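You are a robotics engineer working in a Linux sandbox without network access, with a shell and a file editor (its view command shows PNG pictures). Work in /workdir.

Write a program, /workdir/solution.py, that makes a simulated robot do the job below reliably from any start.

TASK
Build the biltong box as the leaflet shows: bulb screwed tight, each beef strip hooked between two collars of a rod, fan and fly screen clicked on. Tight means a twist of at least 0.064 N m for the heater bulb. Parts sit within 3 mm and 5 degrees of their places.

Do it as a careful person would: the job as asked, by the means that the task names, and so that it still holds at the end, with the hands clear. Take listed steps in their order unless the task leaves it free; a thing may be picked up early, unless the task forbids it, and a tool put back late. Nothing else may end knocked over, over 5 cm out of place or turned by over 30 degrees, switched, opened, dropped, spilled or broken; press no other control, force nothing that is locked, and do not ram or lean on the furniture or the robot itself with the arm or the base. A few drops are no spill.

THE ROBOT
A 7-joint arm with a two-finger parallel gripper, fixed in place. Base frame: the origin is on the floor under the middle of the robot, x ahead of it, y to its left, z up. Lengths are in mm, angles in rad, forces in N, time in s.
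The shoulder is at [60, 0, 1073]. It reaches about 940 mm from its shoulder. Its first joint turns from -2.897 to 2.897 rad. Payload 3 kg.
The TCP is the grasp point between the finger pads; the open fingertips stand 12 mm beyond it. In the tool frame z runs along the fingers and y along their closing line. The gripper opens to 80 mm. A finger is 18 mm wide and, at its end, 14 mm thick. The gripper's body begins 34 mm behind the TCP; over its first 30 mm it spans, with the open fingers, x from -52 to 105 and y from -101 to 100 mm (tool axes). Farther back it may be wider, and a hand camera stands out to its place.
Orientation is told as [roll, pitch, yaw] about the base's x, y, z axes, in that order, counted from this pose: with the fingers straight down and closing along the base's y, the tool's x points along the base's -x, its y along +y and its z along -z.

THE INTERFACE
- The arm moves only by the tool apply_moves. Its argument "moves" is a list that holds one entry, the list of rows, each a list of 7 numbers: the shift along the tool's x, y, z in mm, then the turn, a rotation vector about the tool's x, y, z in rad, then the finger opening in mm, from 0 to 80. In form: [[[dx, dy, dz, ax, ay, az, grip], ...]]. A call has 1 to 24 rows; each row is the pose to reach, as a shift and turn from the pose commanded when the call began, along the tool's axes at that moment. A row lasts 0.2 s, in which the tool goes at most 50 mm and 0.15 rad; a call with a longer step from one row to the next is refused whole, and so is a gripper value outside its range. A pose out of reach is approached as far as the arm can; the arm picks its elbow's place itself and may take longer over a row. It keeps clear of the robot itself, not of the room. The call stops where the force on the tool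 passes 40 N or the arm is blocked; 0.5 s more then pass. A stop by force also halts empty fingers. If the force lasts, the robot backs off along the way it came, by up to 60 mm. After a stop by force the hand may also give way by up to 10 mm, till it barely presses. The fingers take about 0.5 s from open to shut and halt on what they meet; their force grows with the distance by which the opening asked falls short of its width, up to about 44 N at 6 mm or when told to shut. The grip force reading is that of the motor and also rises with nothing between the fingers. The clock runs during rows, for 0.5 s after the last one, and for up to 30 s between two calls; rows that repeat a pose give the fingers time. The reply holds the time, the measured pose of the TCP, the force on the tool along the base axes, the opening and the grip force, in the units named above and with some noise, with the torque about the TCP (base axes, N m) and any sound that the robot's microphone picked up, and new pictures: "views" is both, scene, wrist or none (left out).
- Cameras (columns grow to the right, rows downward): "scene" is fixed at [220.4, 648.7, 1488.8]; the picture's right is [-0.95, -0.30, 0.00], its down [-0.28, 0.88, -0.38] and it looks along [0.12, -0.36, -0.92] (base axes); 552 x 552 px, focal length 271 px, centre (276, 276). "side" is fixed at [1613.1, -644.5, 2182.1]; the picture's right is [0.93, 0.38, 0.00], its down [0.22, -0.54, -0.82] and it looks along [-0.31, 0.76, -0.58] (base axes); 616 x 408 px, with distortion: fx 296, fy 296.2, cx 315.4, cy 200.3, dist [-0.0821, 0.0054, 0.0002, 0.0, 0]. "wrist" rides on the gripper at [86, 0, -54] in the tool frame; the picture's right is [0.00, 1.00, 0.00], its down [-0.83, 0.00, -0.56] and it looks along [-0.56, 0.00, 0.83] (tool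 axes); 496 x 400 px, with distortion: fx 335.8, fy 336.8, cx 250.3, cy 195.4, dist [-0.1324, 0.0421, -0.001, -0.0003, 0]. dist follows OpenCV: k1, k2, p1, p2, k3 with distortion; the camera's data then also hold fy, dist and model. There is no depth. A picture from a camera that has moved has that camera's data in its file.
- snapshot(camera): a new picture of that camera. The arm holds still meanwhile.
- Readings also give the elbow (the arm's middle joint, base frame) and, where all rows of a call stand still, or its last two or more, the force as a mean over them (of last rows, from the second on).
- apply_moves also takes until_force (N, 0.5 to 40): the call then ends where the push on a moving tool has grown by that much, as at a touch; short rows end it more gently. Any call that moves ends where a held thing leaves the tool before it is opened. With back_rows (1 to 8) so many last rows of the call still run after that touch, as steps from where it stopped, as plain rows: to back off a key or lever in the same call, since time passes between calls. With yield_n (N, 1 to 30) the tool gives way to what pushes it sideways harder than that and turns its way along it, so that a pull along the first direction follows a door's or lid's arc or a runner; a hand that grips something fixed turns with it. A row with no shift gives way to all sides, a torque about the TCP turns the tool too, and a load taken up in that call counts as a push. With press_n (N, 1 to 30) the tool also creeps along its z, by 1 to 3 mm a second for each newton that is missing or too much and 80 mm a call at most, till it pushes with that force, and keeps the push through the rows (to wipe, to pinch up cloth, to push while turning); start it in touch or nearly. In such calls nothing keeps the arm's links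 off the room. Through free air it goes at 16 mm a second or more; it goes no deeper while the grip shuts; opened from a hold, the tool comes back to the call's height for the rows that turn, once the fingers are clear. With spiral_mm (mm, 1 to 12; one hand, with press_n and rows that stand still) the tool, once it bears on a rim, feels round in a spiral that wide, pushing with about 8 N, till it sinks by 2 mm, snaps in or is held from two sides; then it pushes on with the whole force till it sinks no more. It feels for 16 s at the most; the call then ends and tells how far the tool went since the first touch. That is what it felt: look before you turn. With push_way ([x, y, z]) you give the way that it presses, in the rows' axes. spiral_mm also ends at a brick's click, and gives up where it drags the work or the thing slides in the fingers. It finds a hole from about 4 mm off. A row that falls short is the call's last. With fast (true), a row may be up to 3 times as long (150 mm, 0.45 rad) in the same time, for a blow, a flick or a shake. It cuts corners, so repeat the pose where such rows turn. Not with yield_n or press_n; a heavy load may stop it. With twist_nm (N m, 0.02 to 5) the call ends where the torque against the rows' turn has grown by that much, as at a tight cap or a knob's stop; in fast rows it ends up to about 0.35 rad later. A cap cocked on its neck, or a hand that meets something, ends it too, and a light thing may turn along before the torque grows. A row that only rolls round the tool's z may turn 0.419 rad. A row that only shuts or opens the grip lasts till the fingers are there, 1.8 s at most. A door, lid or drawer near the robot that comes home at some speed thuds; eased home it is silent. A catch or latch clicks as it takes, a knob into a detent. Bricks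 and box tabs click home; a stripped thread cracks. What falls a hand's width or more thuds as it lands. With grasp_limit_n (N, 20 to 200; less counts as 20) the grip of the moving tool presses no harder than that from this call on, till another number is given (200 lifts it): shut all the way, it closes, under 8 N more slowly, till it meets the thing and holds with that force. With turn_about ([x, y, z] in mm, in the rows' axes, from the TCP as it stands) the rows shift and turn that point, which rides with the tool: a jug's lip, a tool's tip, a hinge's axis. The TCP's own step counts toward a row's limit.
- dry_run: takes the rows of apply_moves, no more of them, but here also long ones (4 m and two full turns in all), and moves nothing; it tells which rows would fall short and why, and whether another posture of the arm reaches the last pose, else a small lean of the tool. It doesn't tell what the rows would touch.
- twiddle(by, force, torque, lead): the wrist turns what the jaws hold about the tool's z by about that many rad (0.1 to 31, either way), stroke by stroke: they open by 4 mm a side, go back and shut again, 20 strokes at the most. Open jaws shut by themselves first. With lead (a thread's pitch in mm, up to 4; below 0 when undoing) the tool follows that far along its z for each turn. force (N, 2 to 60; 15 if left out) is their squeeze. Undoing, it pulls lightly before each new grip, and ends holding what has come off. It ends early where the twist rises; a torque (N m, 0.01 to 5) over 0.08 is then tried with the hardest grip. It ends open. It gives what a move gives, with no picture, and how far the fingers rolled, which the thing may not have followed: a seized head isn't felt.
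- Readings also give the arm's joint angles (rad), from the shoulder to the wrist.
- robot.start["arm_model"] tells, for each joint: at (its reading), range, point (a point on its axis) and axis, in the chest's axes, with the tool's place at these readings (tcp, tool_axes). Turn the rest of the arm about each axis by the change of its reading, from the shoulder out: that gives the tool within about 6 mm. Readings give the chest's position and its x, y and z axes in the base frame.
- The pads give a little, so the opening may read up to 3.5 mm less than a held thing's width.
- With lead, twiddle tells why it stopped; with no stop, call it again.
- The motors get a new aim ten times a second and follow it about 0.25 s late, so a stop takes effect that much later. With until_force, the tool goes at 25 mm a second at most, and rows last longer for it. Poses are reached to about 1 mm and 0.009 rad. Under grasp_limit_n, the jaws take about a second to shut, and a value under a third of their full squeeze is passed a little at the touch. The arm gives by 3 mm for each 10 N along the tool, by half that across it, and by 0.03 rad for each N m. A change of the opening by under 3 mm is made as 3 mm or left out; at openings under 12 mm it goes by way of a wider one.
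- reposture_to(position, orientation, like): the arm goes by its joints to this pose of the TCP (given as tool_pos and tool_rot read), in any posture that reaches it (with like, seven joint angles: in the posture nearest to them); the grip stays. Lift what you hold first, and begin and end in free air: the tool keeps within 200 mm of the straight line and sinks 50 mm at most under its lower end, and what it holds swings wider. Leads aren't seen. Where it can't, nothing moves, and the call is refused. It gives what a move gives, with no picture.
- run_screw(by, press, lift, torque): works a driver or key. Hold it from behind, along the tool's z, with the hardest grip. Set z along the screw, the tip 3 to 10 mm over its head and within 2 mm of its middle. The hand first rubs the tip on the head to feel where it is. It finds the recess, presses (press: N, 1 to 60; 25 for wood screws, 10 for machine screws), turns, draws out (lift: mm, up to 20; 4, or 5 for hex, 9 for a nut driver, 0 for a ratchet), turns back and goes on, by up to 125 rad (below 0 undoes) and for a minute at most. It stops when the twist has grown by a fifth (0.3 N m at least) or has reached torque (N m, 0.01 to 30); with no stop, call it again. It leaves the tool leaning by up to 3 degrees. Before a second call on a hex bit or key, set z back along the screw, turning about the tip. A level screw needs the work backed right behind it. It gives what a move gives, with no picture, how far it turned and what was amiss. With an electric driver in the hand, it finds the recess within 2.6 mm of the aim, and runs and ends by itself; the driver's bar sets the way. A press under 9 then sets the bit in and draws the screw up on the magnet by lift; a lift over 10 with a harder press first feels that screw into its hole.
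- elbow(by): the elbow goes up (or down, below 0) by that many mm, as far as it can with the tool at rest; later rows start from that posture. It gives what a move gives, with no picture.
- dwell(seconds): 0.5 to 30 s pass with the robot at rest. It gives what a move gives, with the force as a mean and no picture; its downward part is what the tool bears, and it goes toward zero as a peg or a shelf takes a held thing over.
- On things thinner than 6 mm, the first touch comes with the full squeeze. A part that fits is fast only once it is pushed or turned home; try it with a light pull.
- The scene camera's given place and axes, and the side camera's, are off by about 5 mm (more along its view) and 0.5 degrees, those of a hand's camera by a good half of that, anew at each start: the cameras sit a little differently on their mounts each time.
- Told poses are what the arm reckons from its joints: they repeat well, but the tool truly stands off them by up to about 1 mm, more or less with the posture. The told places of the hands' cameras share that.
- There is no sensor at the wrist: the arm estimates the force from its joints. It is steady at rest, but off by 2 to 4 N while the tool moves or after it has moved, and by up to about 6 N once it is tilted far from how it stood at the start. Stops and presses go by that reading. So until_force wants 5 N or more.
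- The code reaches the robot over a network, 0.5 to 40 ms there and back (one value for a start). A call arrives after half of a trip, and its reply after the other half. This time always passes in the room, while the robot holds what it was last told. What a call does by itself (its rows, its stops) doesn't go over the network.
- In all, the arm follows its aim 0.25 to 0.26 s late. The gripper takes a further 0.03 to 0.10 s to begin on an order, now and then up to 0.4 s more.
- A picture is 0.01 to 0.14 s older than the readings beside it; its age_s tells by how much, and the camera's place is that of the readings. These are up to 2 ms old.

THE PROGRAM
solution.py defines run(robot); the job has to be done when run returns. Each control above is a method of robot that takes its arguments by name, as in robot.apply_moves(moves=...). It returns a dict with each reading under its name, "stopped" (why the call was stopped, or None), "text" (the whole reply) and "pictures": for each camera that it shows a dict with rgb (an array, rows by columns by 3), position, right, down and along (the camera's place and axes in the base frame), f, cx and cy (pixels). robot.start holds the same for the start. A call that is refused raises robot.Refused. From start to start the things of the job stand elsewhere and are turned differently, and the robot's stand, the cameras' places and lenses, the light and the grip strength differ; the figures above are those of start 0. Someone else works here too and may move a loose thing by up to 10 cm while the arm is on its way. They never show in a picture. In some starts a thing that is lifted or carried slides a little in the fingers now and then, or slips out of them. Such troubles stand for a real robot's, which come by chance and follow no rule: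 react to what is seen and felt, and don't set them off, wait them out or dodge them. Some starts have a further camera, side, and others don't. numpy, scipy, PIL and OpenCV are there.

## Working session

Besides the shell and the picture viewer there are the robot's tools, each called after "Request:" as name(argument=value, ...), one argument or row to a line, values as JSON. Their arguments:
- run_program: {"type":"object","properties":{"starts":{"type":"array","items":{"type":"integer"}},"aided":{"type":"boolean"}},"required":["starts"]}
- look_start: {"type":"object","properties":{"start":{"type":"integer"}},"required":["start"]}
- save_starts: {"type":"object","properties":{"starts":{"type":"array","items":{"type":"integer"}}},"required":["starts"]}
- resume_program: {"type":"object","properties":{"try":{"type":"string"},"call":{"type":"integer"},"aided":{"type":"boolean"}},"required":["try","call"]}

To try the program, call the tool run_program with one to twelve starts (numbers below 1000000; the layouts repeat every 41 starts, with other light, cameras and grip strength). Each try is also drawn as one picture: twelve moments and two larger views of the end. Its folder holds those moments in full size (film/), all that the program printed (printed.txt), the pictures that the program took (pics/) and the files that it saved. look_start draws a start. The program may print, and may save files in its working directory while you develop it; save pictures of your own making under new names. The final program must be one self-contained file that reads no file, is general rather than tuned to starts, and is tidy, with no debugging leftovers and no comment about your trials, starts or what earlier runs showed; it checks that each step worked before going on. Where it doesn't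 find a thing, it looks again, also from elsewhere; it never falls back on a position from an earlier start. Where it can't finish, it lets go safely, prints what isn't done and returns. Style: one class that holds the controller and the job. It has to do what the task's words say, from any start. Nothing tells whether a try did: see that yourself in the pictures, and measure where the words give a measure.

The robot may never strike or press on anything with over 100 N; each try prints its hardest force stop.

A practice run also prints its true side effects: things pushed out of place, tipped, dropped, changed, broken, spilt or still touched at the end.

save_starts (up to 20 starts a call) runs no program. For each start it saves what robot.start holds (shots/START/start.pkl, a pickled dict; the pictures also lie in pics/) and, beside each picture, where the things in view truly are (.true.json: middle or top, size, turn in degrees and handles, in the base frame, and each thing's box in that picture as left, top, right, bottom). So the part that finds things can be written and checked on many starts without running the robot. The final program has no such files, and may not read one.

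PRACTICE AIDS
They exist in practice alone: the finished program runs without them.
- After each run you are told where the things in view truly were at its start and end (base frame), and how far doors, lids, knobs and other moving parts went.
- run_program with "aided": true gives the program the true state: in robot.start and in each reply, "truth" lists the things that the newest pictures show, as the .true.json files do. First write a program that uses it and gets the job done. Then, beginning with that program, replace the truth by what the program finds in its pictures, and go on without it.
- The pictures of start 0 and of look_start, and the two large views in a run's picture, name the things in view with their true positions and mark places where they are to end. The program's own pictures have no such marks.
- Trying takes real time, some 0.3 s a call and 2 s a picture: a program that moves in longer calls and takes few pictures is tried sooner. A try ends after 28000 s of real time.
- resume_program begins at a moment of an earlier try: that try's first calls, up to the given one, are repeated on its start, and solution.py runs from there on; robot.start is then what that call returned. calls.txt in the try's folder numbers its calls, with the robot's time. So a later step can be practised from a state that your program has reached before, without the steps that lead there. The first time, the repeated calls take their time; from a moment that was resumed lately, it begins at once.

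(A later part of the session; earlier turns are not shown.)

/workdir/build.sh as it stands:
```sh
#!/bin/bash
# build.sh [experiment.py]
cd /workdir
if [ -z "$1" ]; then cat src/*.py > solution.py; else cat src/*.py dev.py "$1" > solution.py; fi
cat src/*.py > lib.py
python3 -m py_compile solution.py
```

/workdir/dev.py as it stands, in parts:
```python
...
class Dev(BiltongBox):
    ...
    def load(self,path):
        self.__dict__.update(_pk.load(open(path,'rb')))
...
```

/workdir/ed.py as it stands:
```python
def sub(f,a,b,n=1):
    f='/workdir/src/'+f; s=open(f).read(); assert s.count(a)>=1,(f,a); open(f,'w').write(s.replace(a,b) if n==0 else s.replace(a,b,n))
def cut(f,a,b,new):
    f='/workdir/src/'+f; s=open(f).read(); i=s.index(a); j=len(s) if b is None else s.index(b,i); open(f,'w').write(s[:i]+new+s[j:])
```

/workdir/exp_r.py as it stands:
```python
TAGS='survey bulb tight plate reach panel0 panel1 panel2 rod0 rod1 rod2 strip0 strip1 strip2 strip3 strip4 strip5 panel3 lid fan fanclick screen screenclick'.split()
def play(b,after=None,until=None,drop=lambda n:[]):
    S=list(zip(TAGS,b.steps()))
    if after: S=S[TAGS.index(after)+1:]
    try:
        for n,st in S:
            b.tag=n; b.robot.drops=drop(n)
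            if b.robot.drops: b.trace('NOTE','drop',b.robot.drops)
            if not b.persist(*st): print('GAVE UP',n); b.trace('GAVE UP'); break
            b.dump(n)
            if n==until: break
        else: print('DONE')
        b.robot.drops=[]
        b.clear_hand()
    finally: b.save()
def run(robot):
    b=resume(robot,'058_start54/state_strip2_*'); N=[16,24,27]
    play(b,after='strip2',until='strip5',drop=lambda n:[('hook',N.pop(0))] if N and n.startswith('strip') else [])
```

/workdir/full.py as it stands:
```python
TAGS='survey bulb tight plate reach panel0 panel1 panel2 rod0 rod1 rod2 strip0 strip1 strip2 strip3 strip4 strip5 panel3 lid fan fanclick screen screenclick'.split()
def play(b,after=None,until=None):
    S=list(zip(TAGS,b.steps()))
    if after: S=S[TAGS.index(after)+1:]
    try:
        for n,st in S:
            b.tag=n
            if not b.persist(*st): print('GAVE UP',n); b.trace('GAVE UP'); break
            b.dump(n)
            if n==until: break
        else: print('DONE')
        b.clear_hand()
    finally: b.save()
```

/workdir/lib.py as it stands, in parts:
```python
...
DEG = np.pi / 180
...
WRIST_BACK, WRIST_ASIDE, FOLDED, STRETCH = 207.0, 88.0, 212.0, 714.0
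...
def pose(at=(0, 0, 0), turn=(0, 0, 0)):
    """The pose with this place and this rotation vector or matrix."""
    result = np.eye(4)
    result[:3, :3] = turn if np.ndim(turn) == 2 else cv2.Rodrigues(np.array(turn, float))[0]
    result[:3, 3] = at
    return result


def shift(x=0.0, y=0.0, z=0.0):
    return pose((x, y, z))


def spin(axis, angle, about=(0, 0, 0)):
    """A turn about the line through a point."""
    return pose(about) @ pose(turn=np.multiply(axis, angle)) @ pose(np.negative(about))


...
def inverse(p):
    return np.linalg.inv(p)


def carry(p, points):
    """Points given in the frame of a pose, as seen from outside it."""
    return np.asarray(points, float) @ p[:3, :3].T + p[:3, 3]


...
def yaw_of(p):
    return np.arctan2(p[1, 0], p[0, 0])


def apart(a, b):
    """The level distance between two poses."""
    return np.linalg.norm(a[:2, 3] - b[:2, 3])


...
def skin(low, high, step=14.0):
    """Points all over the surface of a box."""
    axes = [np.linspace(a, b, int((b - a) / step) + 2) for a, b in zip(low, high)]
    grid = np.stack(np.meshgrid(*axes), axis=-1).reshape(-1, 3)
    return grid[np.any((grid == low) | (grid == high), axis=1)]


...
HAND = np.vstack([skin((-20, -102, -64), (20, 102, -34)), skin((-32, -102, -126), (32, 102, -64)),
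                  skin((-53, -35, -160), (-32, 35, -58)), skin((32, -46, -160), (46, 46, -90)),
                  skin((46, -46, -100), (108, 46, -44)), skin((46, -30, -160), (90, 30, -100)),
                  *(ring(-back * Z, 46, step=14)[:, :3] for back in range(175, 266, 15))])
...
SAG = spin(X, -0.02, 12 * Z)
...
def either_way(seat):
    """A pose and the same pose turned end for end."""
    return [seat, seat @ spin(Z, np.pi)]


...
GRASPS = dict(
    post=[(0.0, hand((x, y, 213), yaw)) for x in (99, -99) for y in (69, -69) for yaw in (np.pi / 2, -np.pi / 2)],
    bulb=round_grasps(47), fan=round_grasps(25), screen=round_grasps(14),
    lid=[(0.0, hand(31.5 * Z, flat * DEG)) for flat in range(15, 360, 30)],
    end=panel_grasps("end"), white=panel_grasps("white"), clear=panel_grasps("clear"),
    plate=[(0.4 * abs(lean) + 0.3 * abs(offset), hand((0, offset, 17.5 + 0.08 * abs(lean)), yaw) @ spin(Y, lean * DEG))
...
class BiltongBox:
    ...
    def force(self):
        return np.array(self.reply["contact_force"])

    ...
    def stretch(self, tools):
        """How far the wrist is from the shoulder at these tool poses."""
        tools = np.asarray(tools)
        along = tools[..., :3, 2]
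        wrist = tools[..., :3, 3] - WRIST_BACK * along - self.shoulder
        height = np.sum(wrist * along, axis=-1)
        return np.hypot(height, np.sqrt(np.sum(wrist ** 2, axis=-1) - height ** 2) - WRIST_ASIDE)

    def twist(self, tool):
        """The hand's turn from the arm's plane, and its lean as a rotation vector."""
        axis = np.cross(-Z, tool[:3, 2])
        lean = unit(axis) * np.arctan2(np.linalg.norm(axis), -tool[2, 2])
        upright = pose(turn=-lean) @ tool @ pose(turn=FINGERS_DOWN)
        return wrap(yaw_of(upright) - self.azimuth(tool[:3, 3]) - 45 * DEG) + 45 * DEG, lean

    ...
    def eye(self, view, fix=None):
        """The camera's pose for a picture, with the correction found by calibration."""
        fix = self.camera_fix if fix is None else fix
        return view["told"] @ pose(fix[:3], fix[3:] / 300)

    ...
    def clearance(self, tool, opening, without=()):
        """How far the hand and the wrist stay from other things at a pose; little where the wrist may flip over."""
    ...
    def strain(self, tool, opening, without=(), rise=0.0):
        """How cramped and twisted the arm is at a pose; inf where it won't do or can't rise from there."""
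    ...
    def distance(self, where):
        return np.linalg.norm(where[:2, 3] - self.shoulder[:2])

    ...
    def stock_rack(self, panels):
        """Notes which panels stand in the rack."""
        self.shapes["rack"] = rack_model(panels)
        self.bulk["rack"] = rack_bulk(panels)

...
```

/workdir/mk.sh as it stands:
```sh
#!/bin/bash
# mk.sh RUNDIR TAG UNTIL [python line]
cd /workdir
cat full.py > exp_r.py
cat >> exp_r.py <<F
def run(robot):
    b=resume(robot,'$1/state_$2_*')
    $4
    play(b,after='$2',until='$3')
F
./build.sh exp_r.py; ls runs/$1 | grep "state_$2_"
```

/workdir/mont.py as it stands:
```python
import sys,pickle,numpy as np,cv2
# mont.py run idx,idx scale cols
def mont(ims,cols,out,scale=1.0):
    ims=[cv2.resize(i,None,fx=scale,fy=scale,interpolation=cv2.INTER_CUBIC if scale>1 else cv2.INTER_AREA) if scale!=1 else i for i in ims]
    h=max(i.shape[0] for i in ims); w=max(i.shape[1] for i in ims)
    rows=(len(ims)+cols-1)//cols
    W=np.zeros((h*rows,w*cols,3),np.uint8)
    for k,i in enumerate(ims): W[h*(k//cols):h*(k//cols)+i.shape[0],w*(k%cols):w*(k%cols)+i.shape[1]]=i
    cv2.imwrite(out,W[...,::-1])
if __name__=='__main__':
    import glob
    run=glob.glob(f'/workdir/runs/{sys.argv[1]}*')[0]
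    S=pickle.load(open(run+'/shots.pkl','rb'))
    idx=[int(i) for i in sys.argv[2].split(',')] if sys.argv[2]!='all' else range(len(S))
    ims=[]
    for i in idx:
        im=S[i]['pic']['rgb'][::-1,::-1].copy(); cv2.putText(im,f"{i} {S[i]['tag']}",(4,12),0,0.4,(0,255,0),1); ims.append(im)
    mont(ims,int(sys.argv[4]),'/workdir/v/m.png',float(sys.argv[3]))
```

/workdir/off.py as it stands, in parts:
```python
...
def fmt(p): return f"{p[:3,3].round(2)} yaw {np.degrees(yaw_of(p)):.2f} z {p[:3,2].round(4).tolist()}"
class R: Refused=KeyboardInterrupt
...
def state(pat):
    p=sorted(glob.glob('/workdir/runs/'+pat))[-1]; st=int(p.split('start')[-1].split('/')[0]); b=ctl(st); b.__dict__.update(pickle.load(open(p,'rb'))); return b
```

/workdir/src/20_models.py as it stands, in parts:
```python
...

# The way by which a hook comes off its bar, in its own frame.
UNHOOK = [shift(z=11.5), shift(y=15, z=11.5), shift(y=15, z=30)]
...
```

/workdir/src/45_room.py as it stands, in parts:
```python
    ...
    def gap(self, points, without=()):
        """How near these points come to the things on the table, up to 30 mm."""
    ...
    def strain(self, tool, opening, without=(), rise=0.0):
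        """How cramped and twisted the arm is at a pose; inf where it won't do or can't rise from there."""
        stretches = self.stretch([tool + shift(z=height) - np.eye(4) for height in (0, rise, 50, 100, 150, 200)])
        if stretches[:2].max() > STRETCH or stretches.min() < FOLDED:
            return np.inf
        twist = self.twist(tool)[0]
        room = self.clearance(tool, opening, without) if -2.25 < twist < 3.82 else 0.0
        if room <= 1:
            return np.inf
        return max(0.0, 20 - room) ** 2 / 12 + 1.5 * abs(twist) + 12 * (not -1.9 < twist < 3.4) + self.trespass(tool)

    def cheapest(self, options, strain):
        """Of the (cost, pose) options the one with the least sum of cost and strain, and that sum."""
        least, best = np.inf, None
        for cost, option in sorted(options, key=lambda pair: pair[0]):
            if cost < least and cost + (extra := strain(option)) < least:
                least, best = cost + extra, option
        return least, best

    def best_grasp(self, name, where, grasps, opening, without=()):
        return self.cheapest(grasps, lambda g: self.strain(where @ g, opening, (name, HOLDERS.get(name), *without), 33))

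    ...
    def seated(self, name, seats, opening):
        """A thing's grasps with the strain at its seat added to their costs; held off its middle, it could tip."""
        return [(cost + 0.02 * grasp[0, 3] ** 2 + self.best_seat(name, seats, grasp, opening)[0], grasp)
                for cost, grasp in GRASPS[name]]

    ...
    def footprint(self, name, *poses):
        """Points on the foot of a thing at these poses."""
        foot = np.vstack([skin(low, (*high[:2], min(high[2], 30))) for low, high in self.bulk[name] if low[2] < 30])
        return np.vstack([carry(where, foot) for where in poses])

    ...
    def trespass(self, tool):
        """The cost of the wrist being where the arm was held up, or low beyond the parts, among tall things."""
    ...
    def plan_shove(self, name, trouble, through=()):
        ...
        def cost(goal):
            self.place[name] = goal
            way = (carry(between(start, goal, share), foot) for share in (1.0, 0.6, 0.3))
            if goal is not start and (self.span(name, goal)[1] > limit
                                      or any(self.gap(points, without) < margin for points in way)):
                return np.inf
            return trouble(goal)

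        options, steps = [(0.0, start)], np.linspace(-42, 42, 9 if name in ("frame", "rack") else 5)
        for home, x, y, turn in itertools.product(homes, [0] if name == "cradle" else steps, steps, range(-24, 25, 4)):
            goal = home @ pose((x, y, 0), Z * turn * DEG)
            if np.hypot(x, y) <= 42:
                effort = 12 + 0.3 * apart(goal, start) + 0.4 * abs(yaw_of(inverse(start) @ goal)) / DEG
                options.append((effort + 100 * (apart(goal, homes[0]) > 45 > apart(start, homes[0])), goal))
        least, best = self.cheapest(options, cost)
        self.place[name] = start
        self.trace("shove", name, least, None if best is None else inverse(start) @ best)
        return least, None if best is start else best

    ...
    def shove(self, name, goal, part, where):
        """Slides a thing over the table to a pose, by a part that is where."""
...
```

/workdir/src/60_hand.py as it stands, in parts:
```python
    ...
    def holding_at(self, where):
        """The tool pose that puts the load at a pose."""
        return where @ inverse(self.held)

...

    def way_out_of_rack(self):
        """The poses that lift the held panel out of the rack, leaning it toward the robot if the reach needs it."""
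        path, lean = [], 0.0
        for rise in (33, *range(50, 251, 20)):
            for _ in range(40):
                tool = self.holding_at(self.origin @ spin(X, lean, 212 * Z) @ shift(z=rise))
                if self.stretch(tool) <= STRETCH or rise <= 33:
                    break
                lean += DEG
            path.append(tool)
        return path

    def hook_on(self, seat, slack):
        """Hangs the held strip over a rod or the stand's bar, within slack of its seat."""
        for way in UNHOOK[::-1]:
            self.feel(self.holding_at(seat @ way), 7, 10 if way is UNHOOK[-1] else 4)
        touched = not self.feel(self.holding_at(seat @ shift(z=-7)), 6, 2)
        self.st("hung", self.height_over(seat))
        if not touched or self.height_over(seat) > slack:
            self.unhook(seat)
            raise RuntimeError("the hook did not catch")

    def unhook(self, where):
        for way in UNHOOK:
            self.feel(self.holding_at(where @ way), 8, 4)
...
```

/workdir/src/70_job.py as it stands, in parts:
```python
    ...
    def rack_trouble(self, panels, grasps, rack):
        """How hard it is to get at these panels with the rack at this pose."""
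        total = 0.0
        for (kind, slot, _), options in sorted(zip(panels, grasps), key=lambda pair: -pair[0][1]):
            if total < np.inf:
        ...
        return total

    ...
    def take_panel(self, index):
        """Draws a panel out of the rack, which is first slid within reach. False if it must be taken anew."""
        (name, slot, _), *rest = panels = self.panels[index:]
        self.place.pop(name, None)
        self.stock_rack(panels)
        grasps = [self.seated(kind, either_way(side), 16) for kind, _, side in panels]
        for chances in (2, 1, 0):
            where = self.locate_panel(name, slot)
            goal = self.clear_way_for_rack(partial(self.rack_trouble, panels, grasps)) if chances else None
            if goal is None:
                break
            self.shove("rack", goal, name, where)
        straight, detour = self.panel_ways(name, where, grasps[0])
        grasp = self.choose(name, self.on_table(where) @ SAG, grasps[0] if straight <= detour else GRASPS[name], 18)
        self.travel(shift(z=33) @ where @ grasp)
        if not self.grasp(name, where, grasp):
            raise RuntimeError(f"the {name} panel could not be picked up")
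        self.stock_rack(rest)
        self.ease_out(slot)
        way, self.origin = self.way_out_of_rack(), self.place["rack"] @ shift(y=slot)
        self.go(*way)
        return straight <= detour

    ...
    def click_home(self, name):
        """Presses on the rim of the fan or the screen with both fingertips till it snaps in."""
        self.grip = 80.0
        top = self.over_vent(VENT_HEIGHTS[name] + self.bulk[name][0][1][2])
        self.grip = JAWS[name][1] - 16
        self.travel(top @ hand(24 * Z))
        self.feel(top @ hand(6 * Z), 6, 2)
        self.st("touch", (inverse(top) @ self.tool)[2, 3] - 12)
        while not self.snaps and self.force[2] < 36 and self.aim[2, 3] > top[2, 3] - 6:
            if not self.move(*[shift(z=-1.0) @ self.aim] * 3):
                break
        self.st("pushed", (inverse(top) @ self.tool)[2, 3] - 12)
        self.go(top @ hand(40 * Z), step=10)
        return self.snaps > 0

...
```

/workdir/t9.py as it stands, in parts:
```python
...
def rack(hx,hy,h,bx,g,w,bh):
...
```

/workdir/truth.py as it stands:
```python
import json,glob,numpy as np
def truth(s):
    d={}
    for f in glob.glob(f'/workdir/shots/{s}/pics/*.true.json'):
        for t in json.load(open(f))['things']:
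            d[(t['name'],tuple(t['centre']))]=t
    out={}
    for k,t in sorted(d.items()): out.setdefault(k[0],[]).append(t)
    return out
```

```bash
cd /workdir; W=900 ./SS 063; ./S 063 | grep -E "==|click"; ./S 063 88 | tail -4
```

```text
== 063_start58
  plate@226 c0 g40 seat-1.0 g39 seat7.5 seat7.1 seat7.4 seat7.5 <191 p25 TROUBLE the drip plate the plate did not go into its seat> c0 g40 seat-0.8 sits0.87(0,0,0)p31
  fanclick@711 touch1.6 <710 p103 NOTE None heard: snap> pushed0.7/19N
  screenclick@754 touch1.0 <753 p108 NOTE None heard: snap> pushed-0.3/21N
== 063_start59
  fanclick@673 touch1.3 <672 p100 NOTE None heard: snap | hardest press of base, trunk or arm so far: 35 N> pushed0.4/19N
  screenclick@714 touch0.7 <713 p105 NOTE None heard: snap | hardest press of base, trunk or arm so far: 35 N> pushed-0.7/14N
== 063_start60
  fanclick@640 touch1.3 <639 p98 NOTE None heard: snap> pushed0.3/20N
  screenclick@681 touch0.8 <680 p103 NOTE None heard: snap> pushed-0.4/18N
== 063_start82
  fanclick@643 touch2.2 <642 p97 NOTE None heard: snap> pushed0.7/18N
  screenclick@686 touch1.3 <685 p102 NOTE None heard: snap> pushed-0.1/18N
== 063_start83
  plate@198 c0 g29 <152 p21 NOTE row 4: the held thing left the tool> <152 p21 TROUBLE the drip plate the plate slipped out of the fingers> c0 g29 seat-0.8 g29 seat7.8 seat0.6 sits0.87(-0,-0,-0)p28
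  fanclick@703 touch1.9 <702 p107 NOTE None heard: snap> pushed0.6/17N
  screenclick@745 touch1.3 <744 p112 NOTE None heard: snap> pushed-0.2/15N
== 063_start84
  fanclick@627 touch2.9 <626 p97 NOTE None heard: snap> pushed1.5/20N
  screenclick@695 touch2.2 <694 p111 NOTE None heard: snap> pushed1.0/18N
== 063_start85
  fanclick@625 touch1.3 <624 p94 NOTE None heard: snap> pushed-0.0/22N
  screenclick@666 touch0.5 <665 p99 NOTE None heard: snap> pushed-0.6/15N
== 063_start86
  ... SHOVE rack 196.24[-0, -31, 0.0]-24.00 SHOVE rack 196.24[-0, -31, 0.0]-24.00 c0 c0 g45 w-1 <223 p33 TROUBLE end panel 1 the arm was held up: it fell short> <229 p33 NOTE None heard: thud> <259 p41 TROUBLE end panel 1 the end panel was not found> <278 p47 TROUBLE end panel 1 the end panel was not found> <309 p57 TROUBLE end panel 1 the end panel was not found> SHOVE rack 173.18[0, -42, 0.0]-8.00 SHOVE rack 173.18[0, -42, 0.0]-8.00 c0 <387 p80 TROUBLE end panel 1 the end panel was not found> <388 p80 GAVE UP>
== 063_start87
  ... <287 p44 TROUBLE the back panel there is no room to take hold of the white> <294 p46 TROUBLE the back panel there is no room to take hold of the white> <301 p48 TROUBLE the back panel there is no room to take hold of the white> <308 p50 TROUBLE the back panel there is no room to take hold of the white> <315 p52 TROUBLE the back panel there is no room to take hold of the white> <316 p52 GAVE UP>
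== 063_start88
  strip5@757 c0 g21 <595 p90 NOTE row 8: the held thing left the tool heard: thud, thud> <595 p90 SLIP> FOUND5v0.77[676,315,748.28]up0.08p104 BYmeat318.65w13.75 g19 LAY0 FOUND5v0.82[164,460,762.74]up-0.01p115 BYtab211.01 g22 hung0.5 c0 g20 hung0.8 sits0.4(-0,0,1)p122
  fanclick@846 touch2.0 <845 p135 NOTE None heard: snap> pushed0.8/16N
  screenclick@881 touch1.4 <880 p140 NOTE None heard: snap> pushed1.3/6N
== 063_start58
  fanclick@711 touch1.6 <710 p103 NOTE None heard: snap> pushed0.7/19N
  screenclick@754 touch1.0 <753 p108 NOTE None heard: snap> pushed-0.3/21N
== 063_start59
  fanclick@673 touch1.3 <672 p100 NOTE None heard: snap | hardest press of base, trunk or arm so far: 35 N> pushed0.4/19N
  screenclick@714 touch0.7 <713 p105 NOTE None heard: snap | hardest press of base, trunk or arm so far: 35 N> pushed-0.7/14N
== 063_start60
  fanclick@640 touch1.3 <639 p98 NOTE None heard: snap> pushed0.3/20N
  screenclick@681 touch0.8 <680 p103 NOTE None heard: snap> pushed-0.4/18N
== 063_start82
  fanclick@643 touch2.2 <642 p97 NOTE None heard: snap> pushed0.7/18N
  screenclick@686 touch1.3 <685 p102 NOTE None heard: snap> pushed-0.1/18N
== 063_start83
  fanclick@703 touch1.9 <702 p107 NOTE None heard: snap> pushed0.6/17N
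  screenclick@745 E32 touch1.3 <744 p112 NOTE None heard: snap> pushed-0.2/15N
== 063_start84
  fanclick@627 touch2.9 <626 p97 NOTE None heard: snap> pushed1.5/20N
  screenclick@695 touch2.2 <694 p111 NOTE None heard: snap> pushed1.0/18N
== 063_start85
  fanclick@625 touch1.3 <624 p94 NOTE None heard: snap> pushed-0.0/22N
  screenclick@666 touch0.5 <665 p99 NOTE None heard: snap> pushed-0.6/15N
== 063_start86
== 063_start87
== 063_start88
  fanclick@846 touch2.0 <845 p135 NOTE None heard: snap> pushed0.8/16N
  screenclick@881 touch1.4 <880 p140 NOTE None heard: snap> pushed1.3/6N
  fan@829 c0 g35 seat1.6 sits0.72(1,-1,0)p134
  fanclick@846 touch2.0 <845 p135 NOTE None heard: snap> pushed0.8/16N
  screen@870 c0 g35 seat0.3 sits0.86(-0,0,1)p139
  screenclick@881 touch1.4 <880 p140 NOTE None heard: snap> pushed1.3/6N
```

```bash
cd /workdir; awk '/DUMP reach/{f=1} f' runs/063_start86/log.txt | head -48 | cut -c1-250
```

```text
[197 p29] DUMP reach
[203 p31] rack 0.63 [306.12 836.63 740.  ] yaw -66.77 z [0.0, 0.0, 1.0]
[203 p31] end 0.91 [251.46 813.12 740.  ] yaw -66.68 z [-0.0153, -0.0066, 0.9999]
[203 p31] end 0.91 [251.49 813.11 740.02] yaw -66.67 z [-0.0155, -0.0066, 0.9999]
[203 p31] end 0.91 [251.5  813.14 740.01] yaw -66.67 z [-0.0156, -0.0067, 0.9999]
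[203 p31] shove rack 196.24 [ -0.  -31.5   0. ] yaw -24.00 z [0.0, 0.0, 1.0]
[203 p31] shove rack 196.24 [ -0.  -31.5   0. ] yaw -24.00 z [0.0, 0.0, 1.0]
[203 p31] chose end 0 [ 18.   0. 203.] yaw -0.00 z [-0.1392, 0.0, -0.9903]
[208 p31] shoved z 202.9 F [ 2.1 -0.9  0. ] T [0.18 0.03 0.22] op 3.8 45.0 q3 -0.0  
[216 p33] rack 0.37 [278.91 824.24 740.01] yaw -90.63 z [-0.0001, 0.0, 1.0]
[216 p33] end 0.86 [219.89 824.83 740.  ] yaw -90.41 z [-0.0274, 0.0003, 0.9996]
[216 p33] end 0.86 [219.89 824.84 739.97] yaw -90.42 z [-0.0274, 0.0002, 0.9996]
[216 p33] end 0.86 [219.88 824.81 740.03] yaw -90.41 z [-0.0274, 0.0003, 0.9996]
[216 p33] shove rack 165.26 [-0. -0.  0.] yaw 0.00 z [0.0, 0.0, 1.0]
[216 p33] shove rack 165.26 [-0. -0.  0.] yaw 0.00 z [0.0, 0.0, 1.0]
[216 p33] chose end 0 [  0.   0. 203.] yaw -0.00 z [-0.2756, 0.0, -0.9613]
[221 p33] took end z 203.1 F [-0.3  0.5 -0.4] T [-0.09  0.28  0.11] op 3.8 45.7 q3 0.02  
[222 p33] weight -1.3
[223 p33] SHORT [-15.47 826.44 989.12] yaw -74.55 z [0.9515, 0.2696, -0.148] AT [   4.9  824.3 1016. ] yaw -74.98 z [0.9168, 0.2699, -0.2944] [2.009, 1.321, -0.529, 0.478, -0.77, 1.438, 0.218]
[223 p33] TROUBLE end panel 1 the arm was held up: it fell short
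[225 p33] ELBOW 12.19
[227 p33] SHORT [ -3.07 827.58 857.76] yaw -75.84 z [0.8878, 0.2659, 0.3756] AT [  0.5 777.6 893.7] yaw -76.01 z [0.8912, 0.264, 0.3689] [2.042, 1.649, -0.461, 0.471, -1.401, 1.707, 0.363]
[229 p33] NOTE None heard: thud
[237 p34] ELBOW 39.28
[241 p35] rack 0.34 [279.88 823.95 740.01] yaw -90.65 z [-0.0001, 0.0, 1.0]
[253 p39] rack 0.37 [279.73 824.38 740.  ] yaw -90.74 z [0.0, 0.0, 1.0]
[253 p39] end 0.23 [219.46 825.6  740.  ] yaw -92.30 z [0.0099, -0.0003, 1.0]
[253 p39] end 0.29 [219.3  810.18 740.01] yaw -93.72 z [0.0072, 0.0009, 1.0]
[253 p39] end 0.25 [221.18 825.75 740.04] yaw -90.69 z [-0.0348, 0.0004, 0.9994]
[253 p39] end 0.28 [219.35 810.37 740.  ] yaw -93.65 z [0.0069, -0.0003, 1.0]
[253 p39] end 0.27 [218.43 810.14 740.03] yaw -93.43 z [0.0125, 0.0004, 0.9999]
[253 p39] end 0.24 [221.27 816.93 740.02] yaw -94.09 z [-0.0009, -0.0006, 1.0]
[253 p39] end 0.27 [221.47 825.45 740.  ] yaw -93.33 z [-0.0026, 0.0002, 1.0]
[253 p39] end 0.26 [220.09 825.46 740.01] yaw -92.81 z [0.0063, 0.0004, 1.0]
[253 p39] end 0.27 [221.21 837.62 740.03] yaw -90.50 z [-0.035, 0.0004, 0.9994]
[259 p41] rack 0.35 [280.12 824.23 740.  ] yaw -90.56 z [0.0, 0.0, 1.0]
[259 p41] end 0.21 [221.15 817.11 740.  ] yaw -94.15 z [-0.0034, 0.0002, 1.0]
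[259 p41] end 0.26 [224.04 816.03 739.95] yaw -97.40 z [0.0004, 0.0022, 1.0]
[259 p41] end 0.28 [220.83 826.48 740.02] yaw -90.98 z [-0.0275, 0.0003, 0.9996]
[259 p41] end 0.31 [220.24 811.77 740.  ] yaw -94.17 z [-0.0012, 0.0001, 1.0]
[259 p41] end 0.24 [222.45 815.88 739.93] yaw -97.06 z [0.0103, 0.002, 0.9999]
[259 p41] end 0.22 [221.24 817.27 739.99] yaw -94.15 z [-0.0041, -0.0005, 1.0]
[259 p41] end 0.27 [221.4  826.23 740.01] yaw -93.01 z [-0.0075, 0.0003, 1.0]
[259 p41] end 0.2 [219.38 817.22 740.05] yaw -93.05 z [0.0017, 0.0004, 1.0]
[259 p41] end 0.28 [221.82 826.4  740.04] yaw -91.84 z [-0.0277, 0.0003, 0.9996]
[259 p41] TROUBLE end panel 1 the end panel was not found
[266 p43] rack 0.35 [279.92 824.11 740.  ] yaw -90.50 z [0.0, 0.0, 1.0]
[266 p43] end 0.22 [218.77 826.16 740.  ] yaw -92.00 z [0.0078, -0.0002, 1.0]
```

```bash
cd /workdir; tail -12 runs/063_start88/log.txt | cut -c1-220; tail -14 runs/063_start88/calls.txt | tr '\n' ';'; echo; tail -7 runs/063_start83/log.txt | cut -c1-220; for d in runs/04[68]* runs/050*; do grep -h "pushed" $d/log.txt | sed -E 's/.*pushed (\S+) .* F \[([^]]*)\].*/\1 \2/' | awk '{printf "%s/%d ",$1,$4}'; echo -n "| "; done
```

```text
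[853 p136] took screen z 13.6 F [0.  1.2 0.9] T [-0.11 -0.11  0.07] op 54.0 35.6 q3 -0.18  
[857 p137] held screen 0.44 0.82 1.44 -0.07
[857 p137] lid 0.81 [538.55 472.21 955.94] yaw 135.04 z [0.0, 0.0, 1.0]
[861 p138] held screen 0.84 0.84 0.19 0.08
[865 p138] seat 0 0.33 z 269.3 F [-0.8 -2.1  0.8] T [ 0.1  -0.12  0.02] op 54.0 35.6 q3 -0.06 stopped in row 5: the force on the 
[870 p139] sits screen 0.86 [-0.07  0.08  0.63] yaw -0.04 z [0.0019, -0.0016, 1.0]
[870 p139] DUMP screen
[873 p140] lid 0.73 [538.58 472.11 955.94] yaw 134.98 z [0.0, 0.0, 1.0]
[876 p140] touch 1.36 z 280.3 F [1.2 0.5 1.2] T [-0.1   0.09 -0.06] op 38.1 0.2 q3 -0.03 stopped in row 9: the force on the 
[880 p140] NOTE None heard: snap
[880 p140] pushed 1.26 z 280.2 F [-0.5  0.7  5.6] T [-0.19  0.07 -0.04] op 37.8 0.0 q3 -0.03  heard: snap
[881 p140] DUMP screenclick
869 1692.5 s apply_moves;870 1692.6 s snapshot;871 1693.7 s apply_moves;872 1694.6 s apply_moves;873 1694.7 s snapshot;874 1696.3 s apply_moves;875 1697.2 s apply_moves;876 1699.7 s apply_moves;877 1700.8 s apply_moves;878 1701.9 s apply_moves;879 1703.1 s apply_moves;880 1704.7 s apply_moves;881 1706.1 s apply_moves;882 1706.8 s apply_moves;
[727 p111] DUMP screen
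[730 p112] lid 0.8 [475.4  543.93 955.02] yaw 135.57 z [0.0, 0.0, 1.0]
[731 p112] ELBOW 32.2
[734 p112] touch 1.28 z 279.3 F [-0.8  0.6  1.5] T [ 0.02 -0.13  0.07] op 38.0 0.1 q3 -0.01 stopped in row 9: the force on the 
[744 p112] NOTE None heard: snap
[744 p112] pushed -0.22 z 277.8 F [-2.6 -2.7 15.4] T [-0.05  0.05  0.04] op 38.0 0.1 q3 -0.01  heard: snap
[745 p112] DUMP screenclick
0.5/22 -0.4/20 | | | | | | 0.45/14 -0.15/13 | 0.01/18 -0.59/19 | | 0.62/17 0.02/20 | 0.64/20 -0.16/12 | | 0.6/17 -0.3/23 | 0.43/19 -0.47/17 | | | 0.4/22 -0.2/2 | 0.06/18 -0.64/16 | 0.5/19 -0.4/16 | 0.45/19 -0.45/18 | 0.36/22 -0.24/18 | 0.36/20 -0.34/12 | 
```

View /workdir/runs/063_start88/film.png

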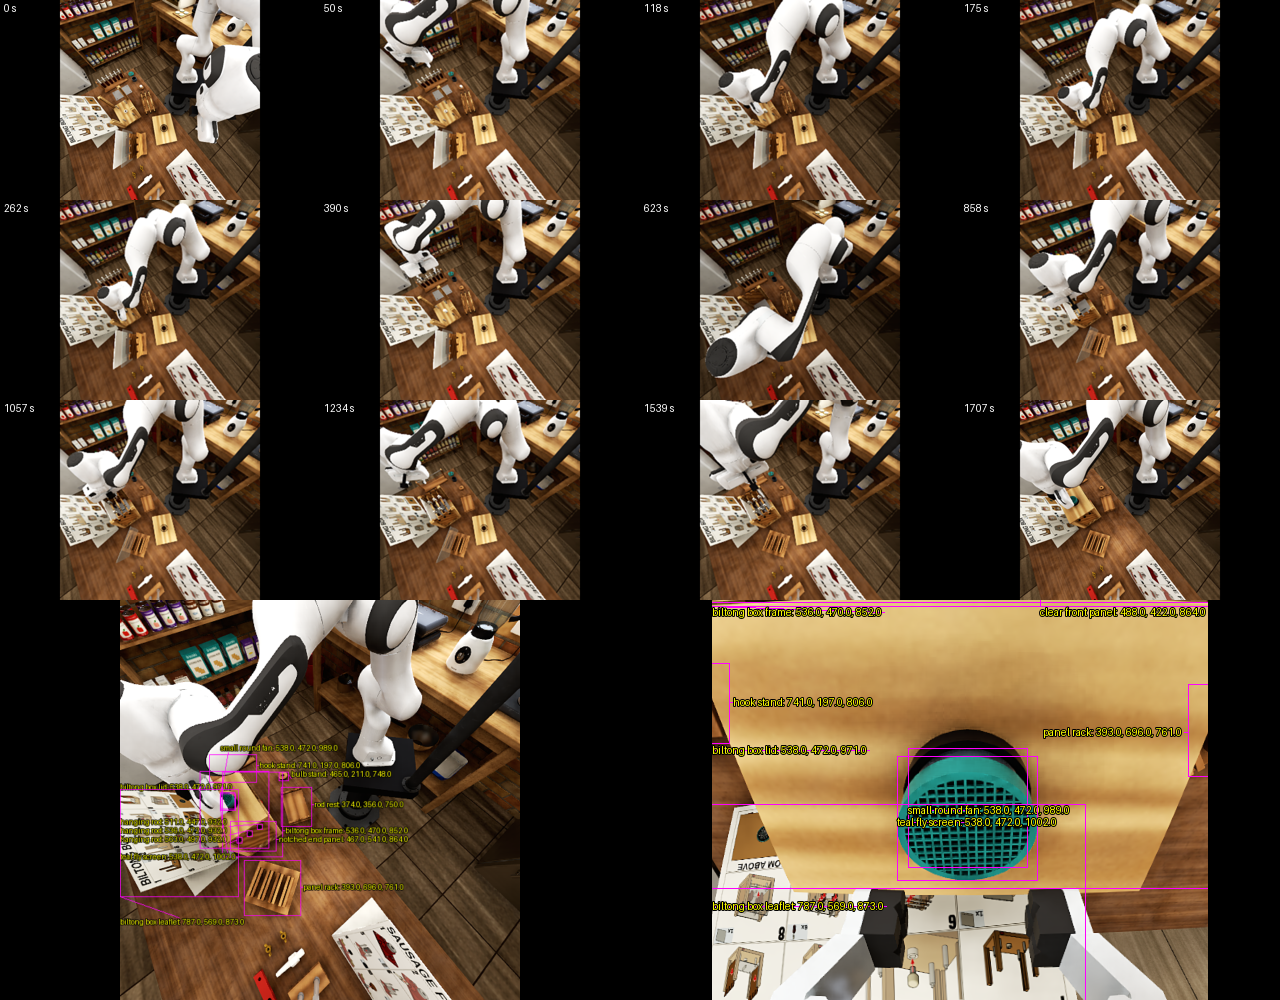

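```bash
cd /workdir; awk '/DUMP plate/{f=1} f' runs/063_start87/log.txt | grep -v -E "^\[[0-9 p]*\] (end|white) " | head -40 | cut -c1-170; cat > t50.py <<'E'
from off import *
b=state('063_start87/state_panel1*')
S=pickle.load(open('runs/063_start87/shots.pkl','rb')); b.place=dict(S[44]['place']); b.place.pop('white',None)
print(b.shoulder,{k:fmt(v)[:36] for k,v in b.place.items()}); print([fmt(h) for h in b.homes['rack']])
panels=b.panels[2:]; b.stock_rack(panels)
where=b.place['rack']@shift(y=60)@SAG
for c,g in GRASPS['white']:
    t=where@g; st=b.stretch([t,shift(z=33)@t]).max()
    if st<735: print(g[:3,3],g[:3,2],round(st),round(b.twist(t)[0],2),round(b.clearance(t,18,('white','rack')),1),b.strain(t,18,('white','rack'),33))
E
./build.sh; python3 t50.py
```

```text
[193 p29] DUMP plate
[196 p30] frame 0.85 [787.   142.71 740.03] yaw 79.45 z [0.0, 0.0, 1.0]
[196 p30] shove frame 42.32 [-20.55  31.32   0.  ] yaw 3.96 z [0.0, 0.0, 1.0]
[196 p30] chose plate 0 [ 0.   0.  17.5] yaw 90.00 z [0.0, 0.0, -1.0]
[201 p30] shoved z 93.3 F [ 5.9  4.  -1.1] T [ 0.21  0.21 -0.18] op 7.9 32.0 q3 -0.17  
[206 p31] frame 0.89 [757.02 131.48 740.03] yaw 83.13 z [-0.0, -0.0, 1.0]
[206 p31] shove frame 31.28 [0. 0. 0.] yaw 0.00 z [0.0, -0.0, 1.0]
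[206 p31] DUMP reach
[212 p33] rack 0.63 [829.91 383.58 740.  ] yaw -87.80 z [0.0, 0.0, 1.0]
[212 p33] shove rack 269.14 [ 21.  -10.5   0. ] yaw -16.00 z [0.0, 0.0, 1.0]
[212 p33] shove rack 189.12 [  0. -42.   0.] yaw -12.00 z [0.0, 0.0, 1.0]
[215 p34] lid 0.91 [616.36 430.18 740.  ] yaw 106.12 z [0.0, 0.0, 1.0]
[215 p34] shove lid 24.11 [21. 21.  0.] yaw -8.00 z [0.0, 0.0, 1.0]
[215 p34] chose lid 0 [ 0.   0.  31.5] yaw 105.00 z [0.0, 0.0, -1.0]
[220 p34] shoved z 31.0 F [-2.1  0.3  0. ] T [ 0.23 -0.17  0.02] op 54.7 31.6 q3 -0.0  
[222 p34] shove rack 189.12 [  0. -42.   0.] yaw -12.00 z [0.0, 0.0, 1.0]
[222 p34] chose end 0 [  0.   0. 203.] yaw -0.00 z [-0.1392, 0.0, -0.9903]
[227 p34] shoved z 203.1 F [1.2 0.1 0.5] T [ 0.21 -0.1   0.02] op 4.0 31.3 q3 0.14  
[235 p36] rack 0.43 [788.78 380.93 740.1 ] yaw -100.03 z [-0.0003, 0.0, 1.0]
[235 p36] shove rack 160.06 [ 0.  0. -0.] yaw -0.00 z [0.0, -0.0, 1.0]
[235 p36] shove rack 160.06 [ 0.  0. -0.] yaw -0.00 z [0.0, -0.0, 1.0]
[235 p36] chose end 0 [  0.   0. 203.] yaw -0.00 z [-0.1392, 0.0, -0.9903]
[240 p36] took end z 203.2 F [-1.1  1.3 -0.6] T [ 0.15 -0.04  0.01] op 4.0 32.5 q3 0.14  
[241 p36] weight -1.3
[245 p37] TRUE end [-0.89 -1.7   0.13]
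[245 p37] frame 0.88 [757.1  131.21 740.03] yaw 83.17 z [-0.0, -0.0, 1.0]
[250 p37] bottom -0.2 z 215.0 F [-0.9  1.6  1.4] T [0.06 0.11 0.08] op 4.0 31.6 q3 -0.1 stopped in row 10: the force on th 
[255 p38] sits end 0.56 [ 0.32  0.08 -0.47] yaw 0.06 z [-0.0013, 0.0019, 1.0]
[255 p38] DUMP panel0
[261 p40] rack 0.62 [789.95 381.1  740.1 ] yaw -99.46 z [-0.0003, 0.0, 1.0]
[261 p40] shove rack 158.03 [-0.  0. -0.] yaw -0.00 z [0.0, -0.0, 1.0]
[261 p40] shove rack 158.03 [-0.  0. -0.] yaw -0.00 z [0.0, -0.0, 1.0]
[261 p40] chose end 0 [ 18.   0. 203.] yaw -0.00 z [-0.1392, 0.0, -0.9903]
[266 p40] took end z 203.2 F [-0.5  0.5 -0.4] T [0.29 0.11 0.04] op 4.0 32.1 q3 0.22  
[267 p40] weight -0.7
[271 p41] TRUE end [-0.66 -0.63  0.22]
[271 p41] frame 0.87 [756.79 131.32 740.03] yaw 83.08 z [-0.0, -0.0, 1.0]
[276 p41] bottom -0.02 z 215.2 F [-1.8  0.7  0.1] T [-0.06 -0.11 -0.05] op 4.0 31.8 q3 -0.08 stopped in row 10: the force on th 
[281 p42] sits end 0.55 [ 0.25  0.04 -0.24] yaw 0.10 z [0.0003, 0.0008, 1.0]
[281 p42] DUMP panel1
[  60.1    0.  1073.1] {'frame': '[756.79 131.32 740.03] yaw 83.08 z [', 'holder': '[516.77 -85.98 740.  ] yaw 0.00 z [0', 'rack': '[789.95 381.1  740.1 ] yaw -99.46 z ', 'cradle': '[577.17 132.3  740.  ] yaw 80.43 z [', 'rod': '[541.66 138.23 740.  ] yaw 80.43 z [', 'stand': '[ 723.75 -199.61  740.  ] yaw -3.70 ', 'lid': '[590.32 444.54 739.91] yaw 98.13 z [', 'fan': '[ 517.35 -167.16  740.  ] yaw 0.00 z', 'screen': '[ 549.93 -243.91  740.  ] yaw 0.00 z'}
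['[829.91 383.58 740.  ] yaw -87.80 z [0.0, 0.0, 1.0]']
[ 35.   0. 203.] [-0.41  0.   -0.91] 734 -2.14 14.0 inf
[ 35.   0. 203.] [-0.41  0.   -0.91] 734 1.0 -8.3 inf
[ 35.   0. 203.] [-0.53  0.   -0.85] 722 -2.15 -inf inf
[ 35.   0. 203.] [-0.53  0.   -0.85] 722 1.0 -8.1 inf
[ 66.   0. 203.] [-0.28  0.   -0.96] 734 -2.11 18.3 inf
[ 66.   0. 203.] [-0.28  0.   -0.96] 734 1.03 -1.7 inf
[ 66.   0. 203.] [-0.41  0.   -0.91] 720 -2.11 10.3 inf
[ 66.   0. 203.] [-0.41  0.   -0.91] 720 1.03 -8.7 inf
[ 66.   0. 203.] [-0.53  0.   -0.85] 709 -2.11 -0.1 inf
[ 66.   0. 203.] [-0.53  0.   -0.85] 709 1.03 -8.5 inf
[ 82.   0. 203.] [-0.28  0.   -0.96] 726 -2.09 19.9 inf
[ 82.   0. 203.] [-0.28  0.   -0.96] 726 1.05 2.1 inf
[ 82.   0. 203.] [-0.41  0.   -0.91] 714 -2.1 10.2 23.09528109846908
[ 82.   0. 203.] [-0.41  0.   -0.91] 714 1.05 -4.7 inf
[ 82.   0. 203.] [-0.53  0.   -0.85] 702 -2.1 -0.1 inf
[ 82.   0. 203.] [-0.53  0.   -0.85] 702 1.04 -6.1 inf
[ 82.   0. 203.] [-0.64  0.   -0.77] 692 -2.1 -4.1 inf
[ 82.   0. 203.] [-0.64  0.   -0.77] 692 1.04 -8.3 inf
[ 82.   0. 203.] [-0.74  0.   -0.67] 684 -2.1 -7.2 inf
[ 82.   0. 203.] [-0.74  0.   -0.67] 684 1.04 -7.2 inf
```

```bash
cd /workdir; cat > /tmp/p8.py <<'E'
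import sys,glob,re; sys.path.insert(0,'/workdir')
from ed import *
sub('70_job.py','''        while not self.snaps and self.force[2] < 36 and self.aim[2, 3] > top[2, 3] - 6:
''','''        while self.force[2] < (24 if self.snaps else 36) and self.aim[2, 3] > top[2, 3] - 6:
''')
sub('70_job.py','till it snaps in."""','till it snaps in and bears a firm push."""')
cut('60_hand.py','    def way_out_of_rack(','    def hook_on(','''    def way_out_of_rack(self):
        """The poses that lift the held panel out of the rack.

        Where the reach needs it, the panel leans toward the robot or moves toward it in its own plane.
        """
        points = skin(*self.bulk[self.load][0], 30)
        inward = -np.sign(self.origin[:3, 0] @ (self.origin[:3, 3] - self.shoulder))

        def panel(rise, lean, slide):
            return self.origin @ spin(X, lean, 212 * Z) @ shift(x=inward * slide, z=rise)

        path, lean, slide = [self.holding_at(panel(33, 0.0, 0.0))], 0.0, 0.0
        for rise in range(50, 251, 20):
            while self.stretch(self.holding_at(panel(rise, lean, slide))) > STRETCH and lean < 55 * DEG and slide < 250:
                leant, slid = panel(rise, lean + DEG, slide), panel(rise, lean, slide + 4)
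                free = self.gap(np.vstack([carry(slid, points), carry(self.holding_at(slid), HAND)]), ("rack",)) > 8
                if free and self.stretch(self.holding_at(slid)) < self.stretch(self.holding_at(leant)):
                    slide += 4
                else:
                    lean += DEG
            path.append(self.holding_at(panel(rise, lean, slide)))
        return path

''')
sub('45_room.py','''        return max(0.0, 20 - room) ** 2 / 12 + 1.5 * abs(twist) + 12 * (not -1.9 < twist < 3.4) + self.trespass(tool)
''','''        cramped = max(0.0, 20 - room) ** 2 / 12 + max(0.0, stretches[:2].max() + 6 - STRETCH)
        return cramped + 1.5 * abs(twist) + 12 * (not -1.9 < twist < 3.4) + self.trespass(tool)
''')
E
python3 /tmp/p8.py; ./build.sh; cat > t51.py <<'E'
from off import *
import time
for run,idx in (('063_start87',33),('063_start86',31)):
    b=state(run+'/state_reach*')
    S=pickle.load(open(f'runs/{run}/shots.pkl','rb')); b.place=dict(S[idx+1]['place']) if run.endswith('87') else b.place
    b.place.pop('end',None); home=b.place['rack']
    panels=b.panels; b.stock_rack(panels)
    grasps = [b.seated(kind, either_way(side), 16) for kind, _, side in panels]
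    foot=b.footprint('rack',np.eye(4)); t=time.time(); R=[]
    for r in (42,46,70):
      for a in range(180,361,15):
        for turn in range(-27,28,3):
            goal=home@pose((r*np.cos(a*DEG),r*np.sin(a*DEG),0),Z*turn*DEG) if run.endswith('87') else home@pose((r*np.cos((a+45)*DEG),r*np.sin((a+45)*DEG),0),Z*turn*DEG)
            if b.gap(carry(goal,foot),('rack','rod','lid'))<4 or b.distance(goal)>b.distance(home)-0.7*r: continue
            b.place['rack']=goal
            R.append((b.rack_trouble(panels,grasps,goal),r,a,turn,b.gap(carry(goal,foot),('rack',))))
    print(run,time.time()-t,len(R))
    for r in (42,46,70): print(np.array(sorted(x for x in R if x[1]==r)[:5]).round(0))
E
timeout 500 python3 t51.py
```

```text
063_start87 11.716803550720215 275
[[159.  42. 300. -15.  -6.]
 [163.  42. 285. -12.  -6.]
 [171.  42. 270. -12.  -8.]
 [175.  42. 300. -12.  -6.]
 [178.  42. 255. -12.  -8.]]
[[156.  46. 285. -12.  -8.]
 [157.  46. 300. -15.  -6.]
 [162.  46. 270. -12.  -8.]
 [169.  46. 300. -12.  -6.]
 [173.  46. 285.  -9.  -8.]]
[[114.  70. 270. -12.  -8.]
 [116.  70. 285. -12.  -8.]
 [117.  70. 300. -12.  -8.]
 [121.  70. 285.  -9.  -8.]
 [139.  70. 270.  -9.  -8.]]
063_start86 20.843623876571655 202
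[[143.  42. 240. -27.  -5.]
 [162.  42. 255. -27.  -3.]
 [166.  42. 255. -12.   2.]
 [168.  42. 270. -27.   2.]
 [168.  42. 240. -21.  -4.]]
[[141.  46. 240. -27.  -6.]
 [152.  46. 255. -27.  -6.]
 [161.  46. 240. -15.  -5.]
 [161.  46. 240. -18.  -6.]
 [162.  46. 270. -27.  -2.]]
[[122.  70. 240. -27.  -7.]
 [128.  70. 240. -24.  -7.]
 [139.  70. 255. -27.  -6.]
 [140.  70. 240. -21.  -7.]
 [140.  70. 240. -18.  -7.]]
```

```bash
cd /workdir; cat > /tmp/p9.py <<'E'
import sys,glob,re; sys.path.insert(0,'/workdir')
from ed import *
cut('45_room.py','        options, steps = [(0.0, start)]','        least, best = self.cheapest(options, cost)','''        options = [(0.0, start)]
        for home, step, turn in itertools.product(homes, SHOVES[name], np.linspace(-26, 26, 15)):
            goal = home @ pose(step, Z * turn * DEG)
            effort = 12 + 0.3 * apart(goal, start) + 0.4 * abs(yaw_of(inverse(start) @ goal)) / DEG
            options.append((effort + 100 * (apart(goal, homes[0]) > 46 > apart(start, homes[0])), goal))
''')
sub('20_models.py','''# The way by which a hook comes off its bar''','''
def steps_round(*rings):
    """No step, and level steps in all directions for each (length, count)."""
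    return [0 * Z] + [carry(pose(turn=Z * 2 * np.pi * k / count), length * X)
                      for length, count in rings for k in range(count)]


# The steps from its first place by which a thing may be slid over the table to make room.
SHOVES = dict(frame=steps_round((11, 4), (21, 8), (32, 12), (42, 24)), rack=steps_round((15, 6), (30, 12), (44, 24)),
              lid=steps_round((21, 4), (42, 12)), cradle=[Y * step for step in range(-42, 43, 21)])

# The way by which a hook comes off its bar''')
sub('70_job.py','''            self.shove("rack", goal, name, where)
''','''            handles = [(name, where)] + [(kind, self.place["rack"] @ shift(y=y) @ SAG) for kind, y, _ in rest]
            usable = [h for h in handles if self.best_grasp(*h, GRASPS[h[0]], 18)[0] < np.inf]
            self.shove("rack", goal, *(usable + handles)[0])
''')
E
python3 /tmp/p9.py; python3 mkfinal.py; cat full.py | tail -5; sed '/^def run/,$d' exp.py > full.py; ./mk.sh 063_start87 reach rod0
```

```text
2082 lines
            b.dump(n)
            if n==until: break
        else: print('DONE')
        b.clear_hand()
    finally: b.save()
state_reach_206.pkl
```

Request:
resume_program(
  try="063_start87",
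  call=206,
  aided=true,
)

```text
start 87: the program ran to its end; ended at 924 s after 166 calls; force stops 0; side effects: none; picture: runs/064_start87/film.png
truly, at the start (base frame, mm): biltong box frame middle [789.0, 142.0, 852.0], turned 79.0 degrees; drip plate middle [728.0, -66.0, 749.0], turned 0.0 degrees; notched end panel middle [770.0, 380.0, 852.0], turned -88.0 degrees; notched end panel middle [810.0, 381.0, 852.0], turned -88.0 degrees; clear front panel middle [850.0, 383.0, 852.0], turned -88.0 degrees; white back panel middle [889.0, 384.0, 852.0], turned -88.0 degrees; hanging rod middle [542.0, 137.0, 758.0], turned -100.0 degrees; hanging rod middle [578.0, 131.0, 758.0], turned -100.0 degrees; hanging rod middle [613.0, 125.0, 758.0], turned -100.0 degrees; hooked beef strip middle [632.0, -195.0, 828.0], turned -4.0 degrees; hooked beef strip middle [668.0, -197.0, 828.0], turned -4.0 degrees; hooked beef strip middle [705.0, -200.0, 828.0], turned -4.0 degrees; hooked beef strip middle [742.0, -202.0, 828.0], turned -4.0 degrees; hooked beef strip middle [779.0, -204.0, 828.0], turned -4.0 degrees; hooked beef strip middle [816.0, -207.0, 828.0], turned -4.0 degrees; biltong box lid middle [618.0, 430.0, 754.0], turned -74.0 degrees
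truly, at the end (base frame, mm): biltong box frame middle [759.0, 130.0, 852.0], turned 83.0 degrees; drip plate middle [757.0, 129.0, 823.0], turned 83.0 degrees; notched end panel middle [769.0, 228.0, 864.0], turned 173.0 degrees; notched end panel middle [746.0, 32.0, 864.0], turned 173.0 degrees; clear front panel middle [813.0, 357.0, 852.0], turned -103.0 degrees; white back panel middle [689.0, 139.0, 864.0], turned -97.0 degrees; hanging rod middle [721.0, 134.0, 932.0], turned -97.0 degrees; hanging rod middle [536.0, 137.0, 758.0], turned -100.0 degrees; hanging rod middle [571.0, 131.0, 758.0], turned -100.0 degrees; hooked beef strip middle [632.0, -195.0, 828.0], turned -4.0 degrees; hooked beef strip middle [668.0, -197.0, 828.0], turned -4.0 degrees; hooked beef strip middle [705.0, -200.0, 828.0], turned -4.0 degrees; hooked beef strip middle [742.0, -202.0, 828.0], turned -4.0 degrees; hooked beef strip middle [779.0, -204.0, 828.0], turned -4.0 degrees; hooked beef strip middle [816.0, -207.0, 828.0], turned -4.0 degrees; biltong box lid middle [598.0, 424.0, 754.0], turned -81.0 degrees
```

```bash
cd /workdir; ./S 064 | cut -c1-400; ./mk.sh 063_start86 reach screenclick
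```

```text
== 064_start87
  panel0@255 SHOVE rack 413.04[30.0, -0.0, 0.0]-26.00 SHOVE rack 187.73[22.0, -38.11, 0.0]-14.86 SHOVE lid 22.43[0.0, 21.0, 0.0]-7.43 c0 SHOVE rack 187.73[22.0, -38.11, 0.0]-14.86 c0 c0 g31 w-3 bottom0.5 sits0.58(1,0,-1)p6
  panel1@297 SHOVE rack 160.47[3.6, -3.22, -0.24]-0.64 SHOVE rack 160.47[3.6, -3.22, -0.24]-0.64 c0 c0 g31 w-3 mouth-0.0 bottom-0.1 sits0.58(0,0,-0)p12
  panel2@346 c0 g32 w-2 bottom0.4 c0 g32 w-3 bottom0.0 sits0.77(-0,-0,1)p18
  rod0@371 c0 g32 SHOVE cradle 33.19[0.0, 42.0, 0.0]-0.00 HELD(0.44,0.41,-1.96,0.7)p20 HELD(0.45,0.38,-1.59,0.59)p21 seat-0.6 sits0.82(0,1,-2)p22
state_reach_197.pkl
```

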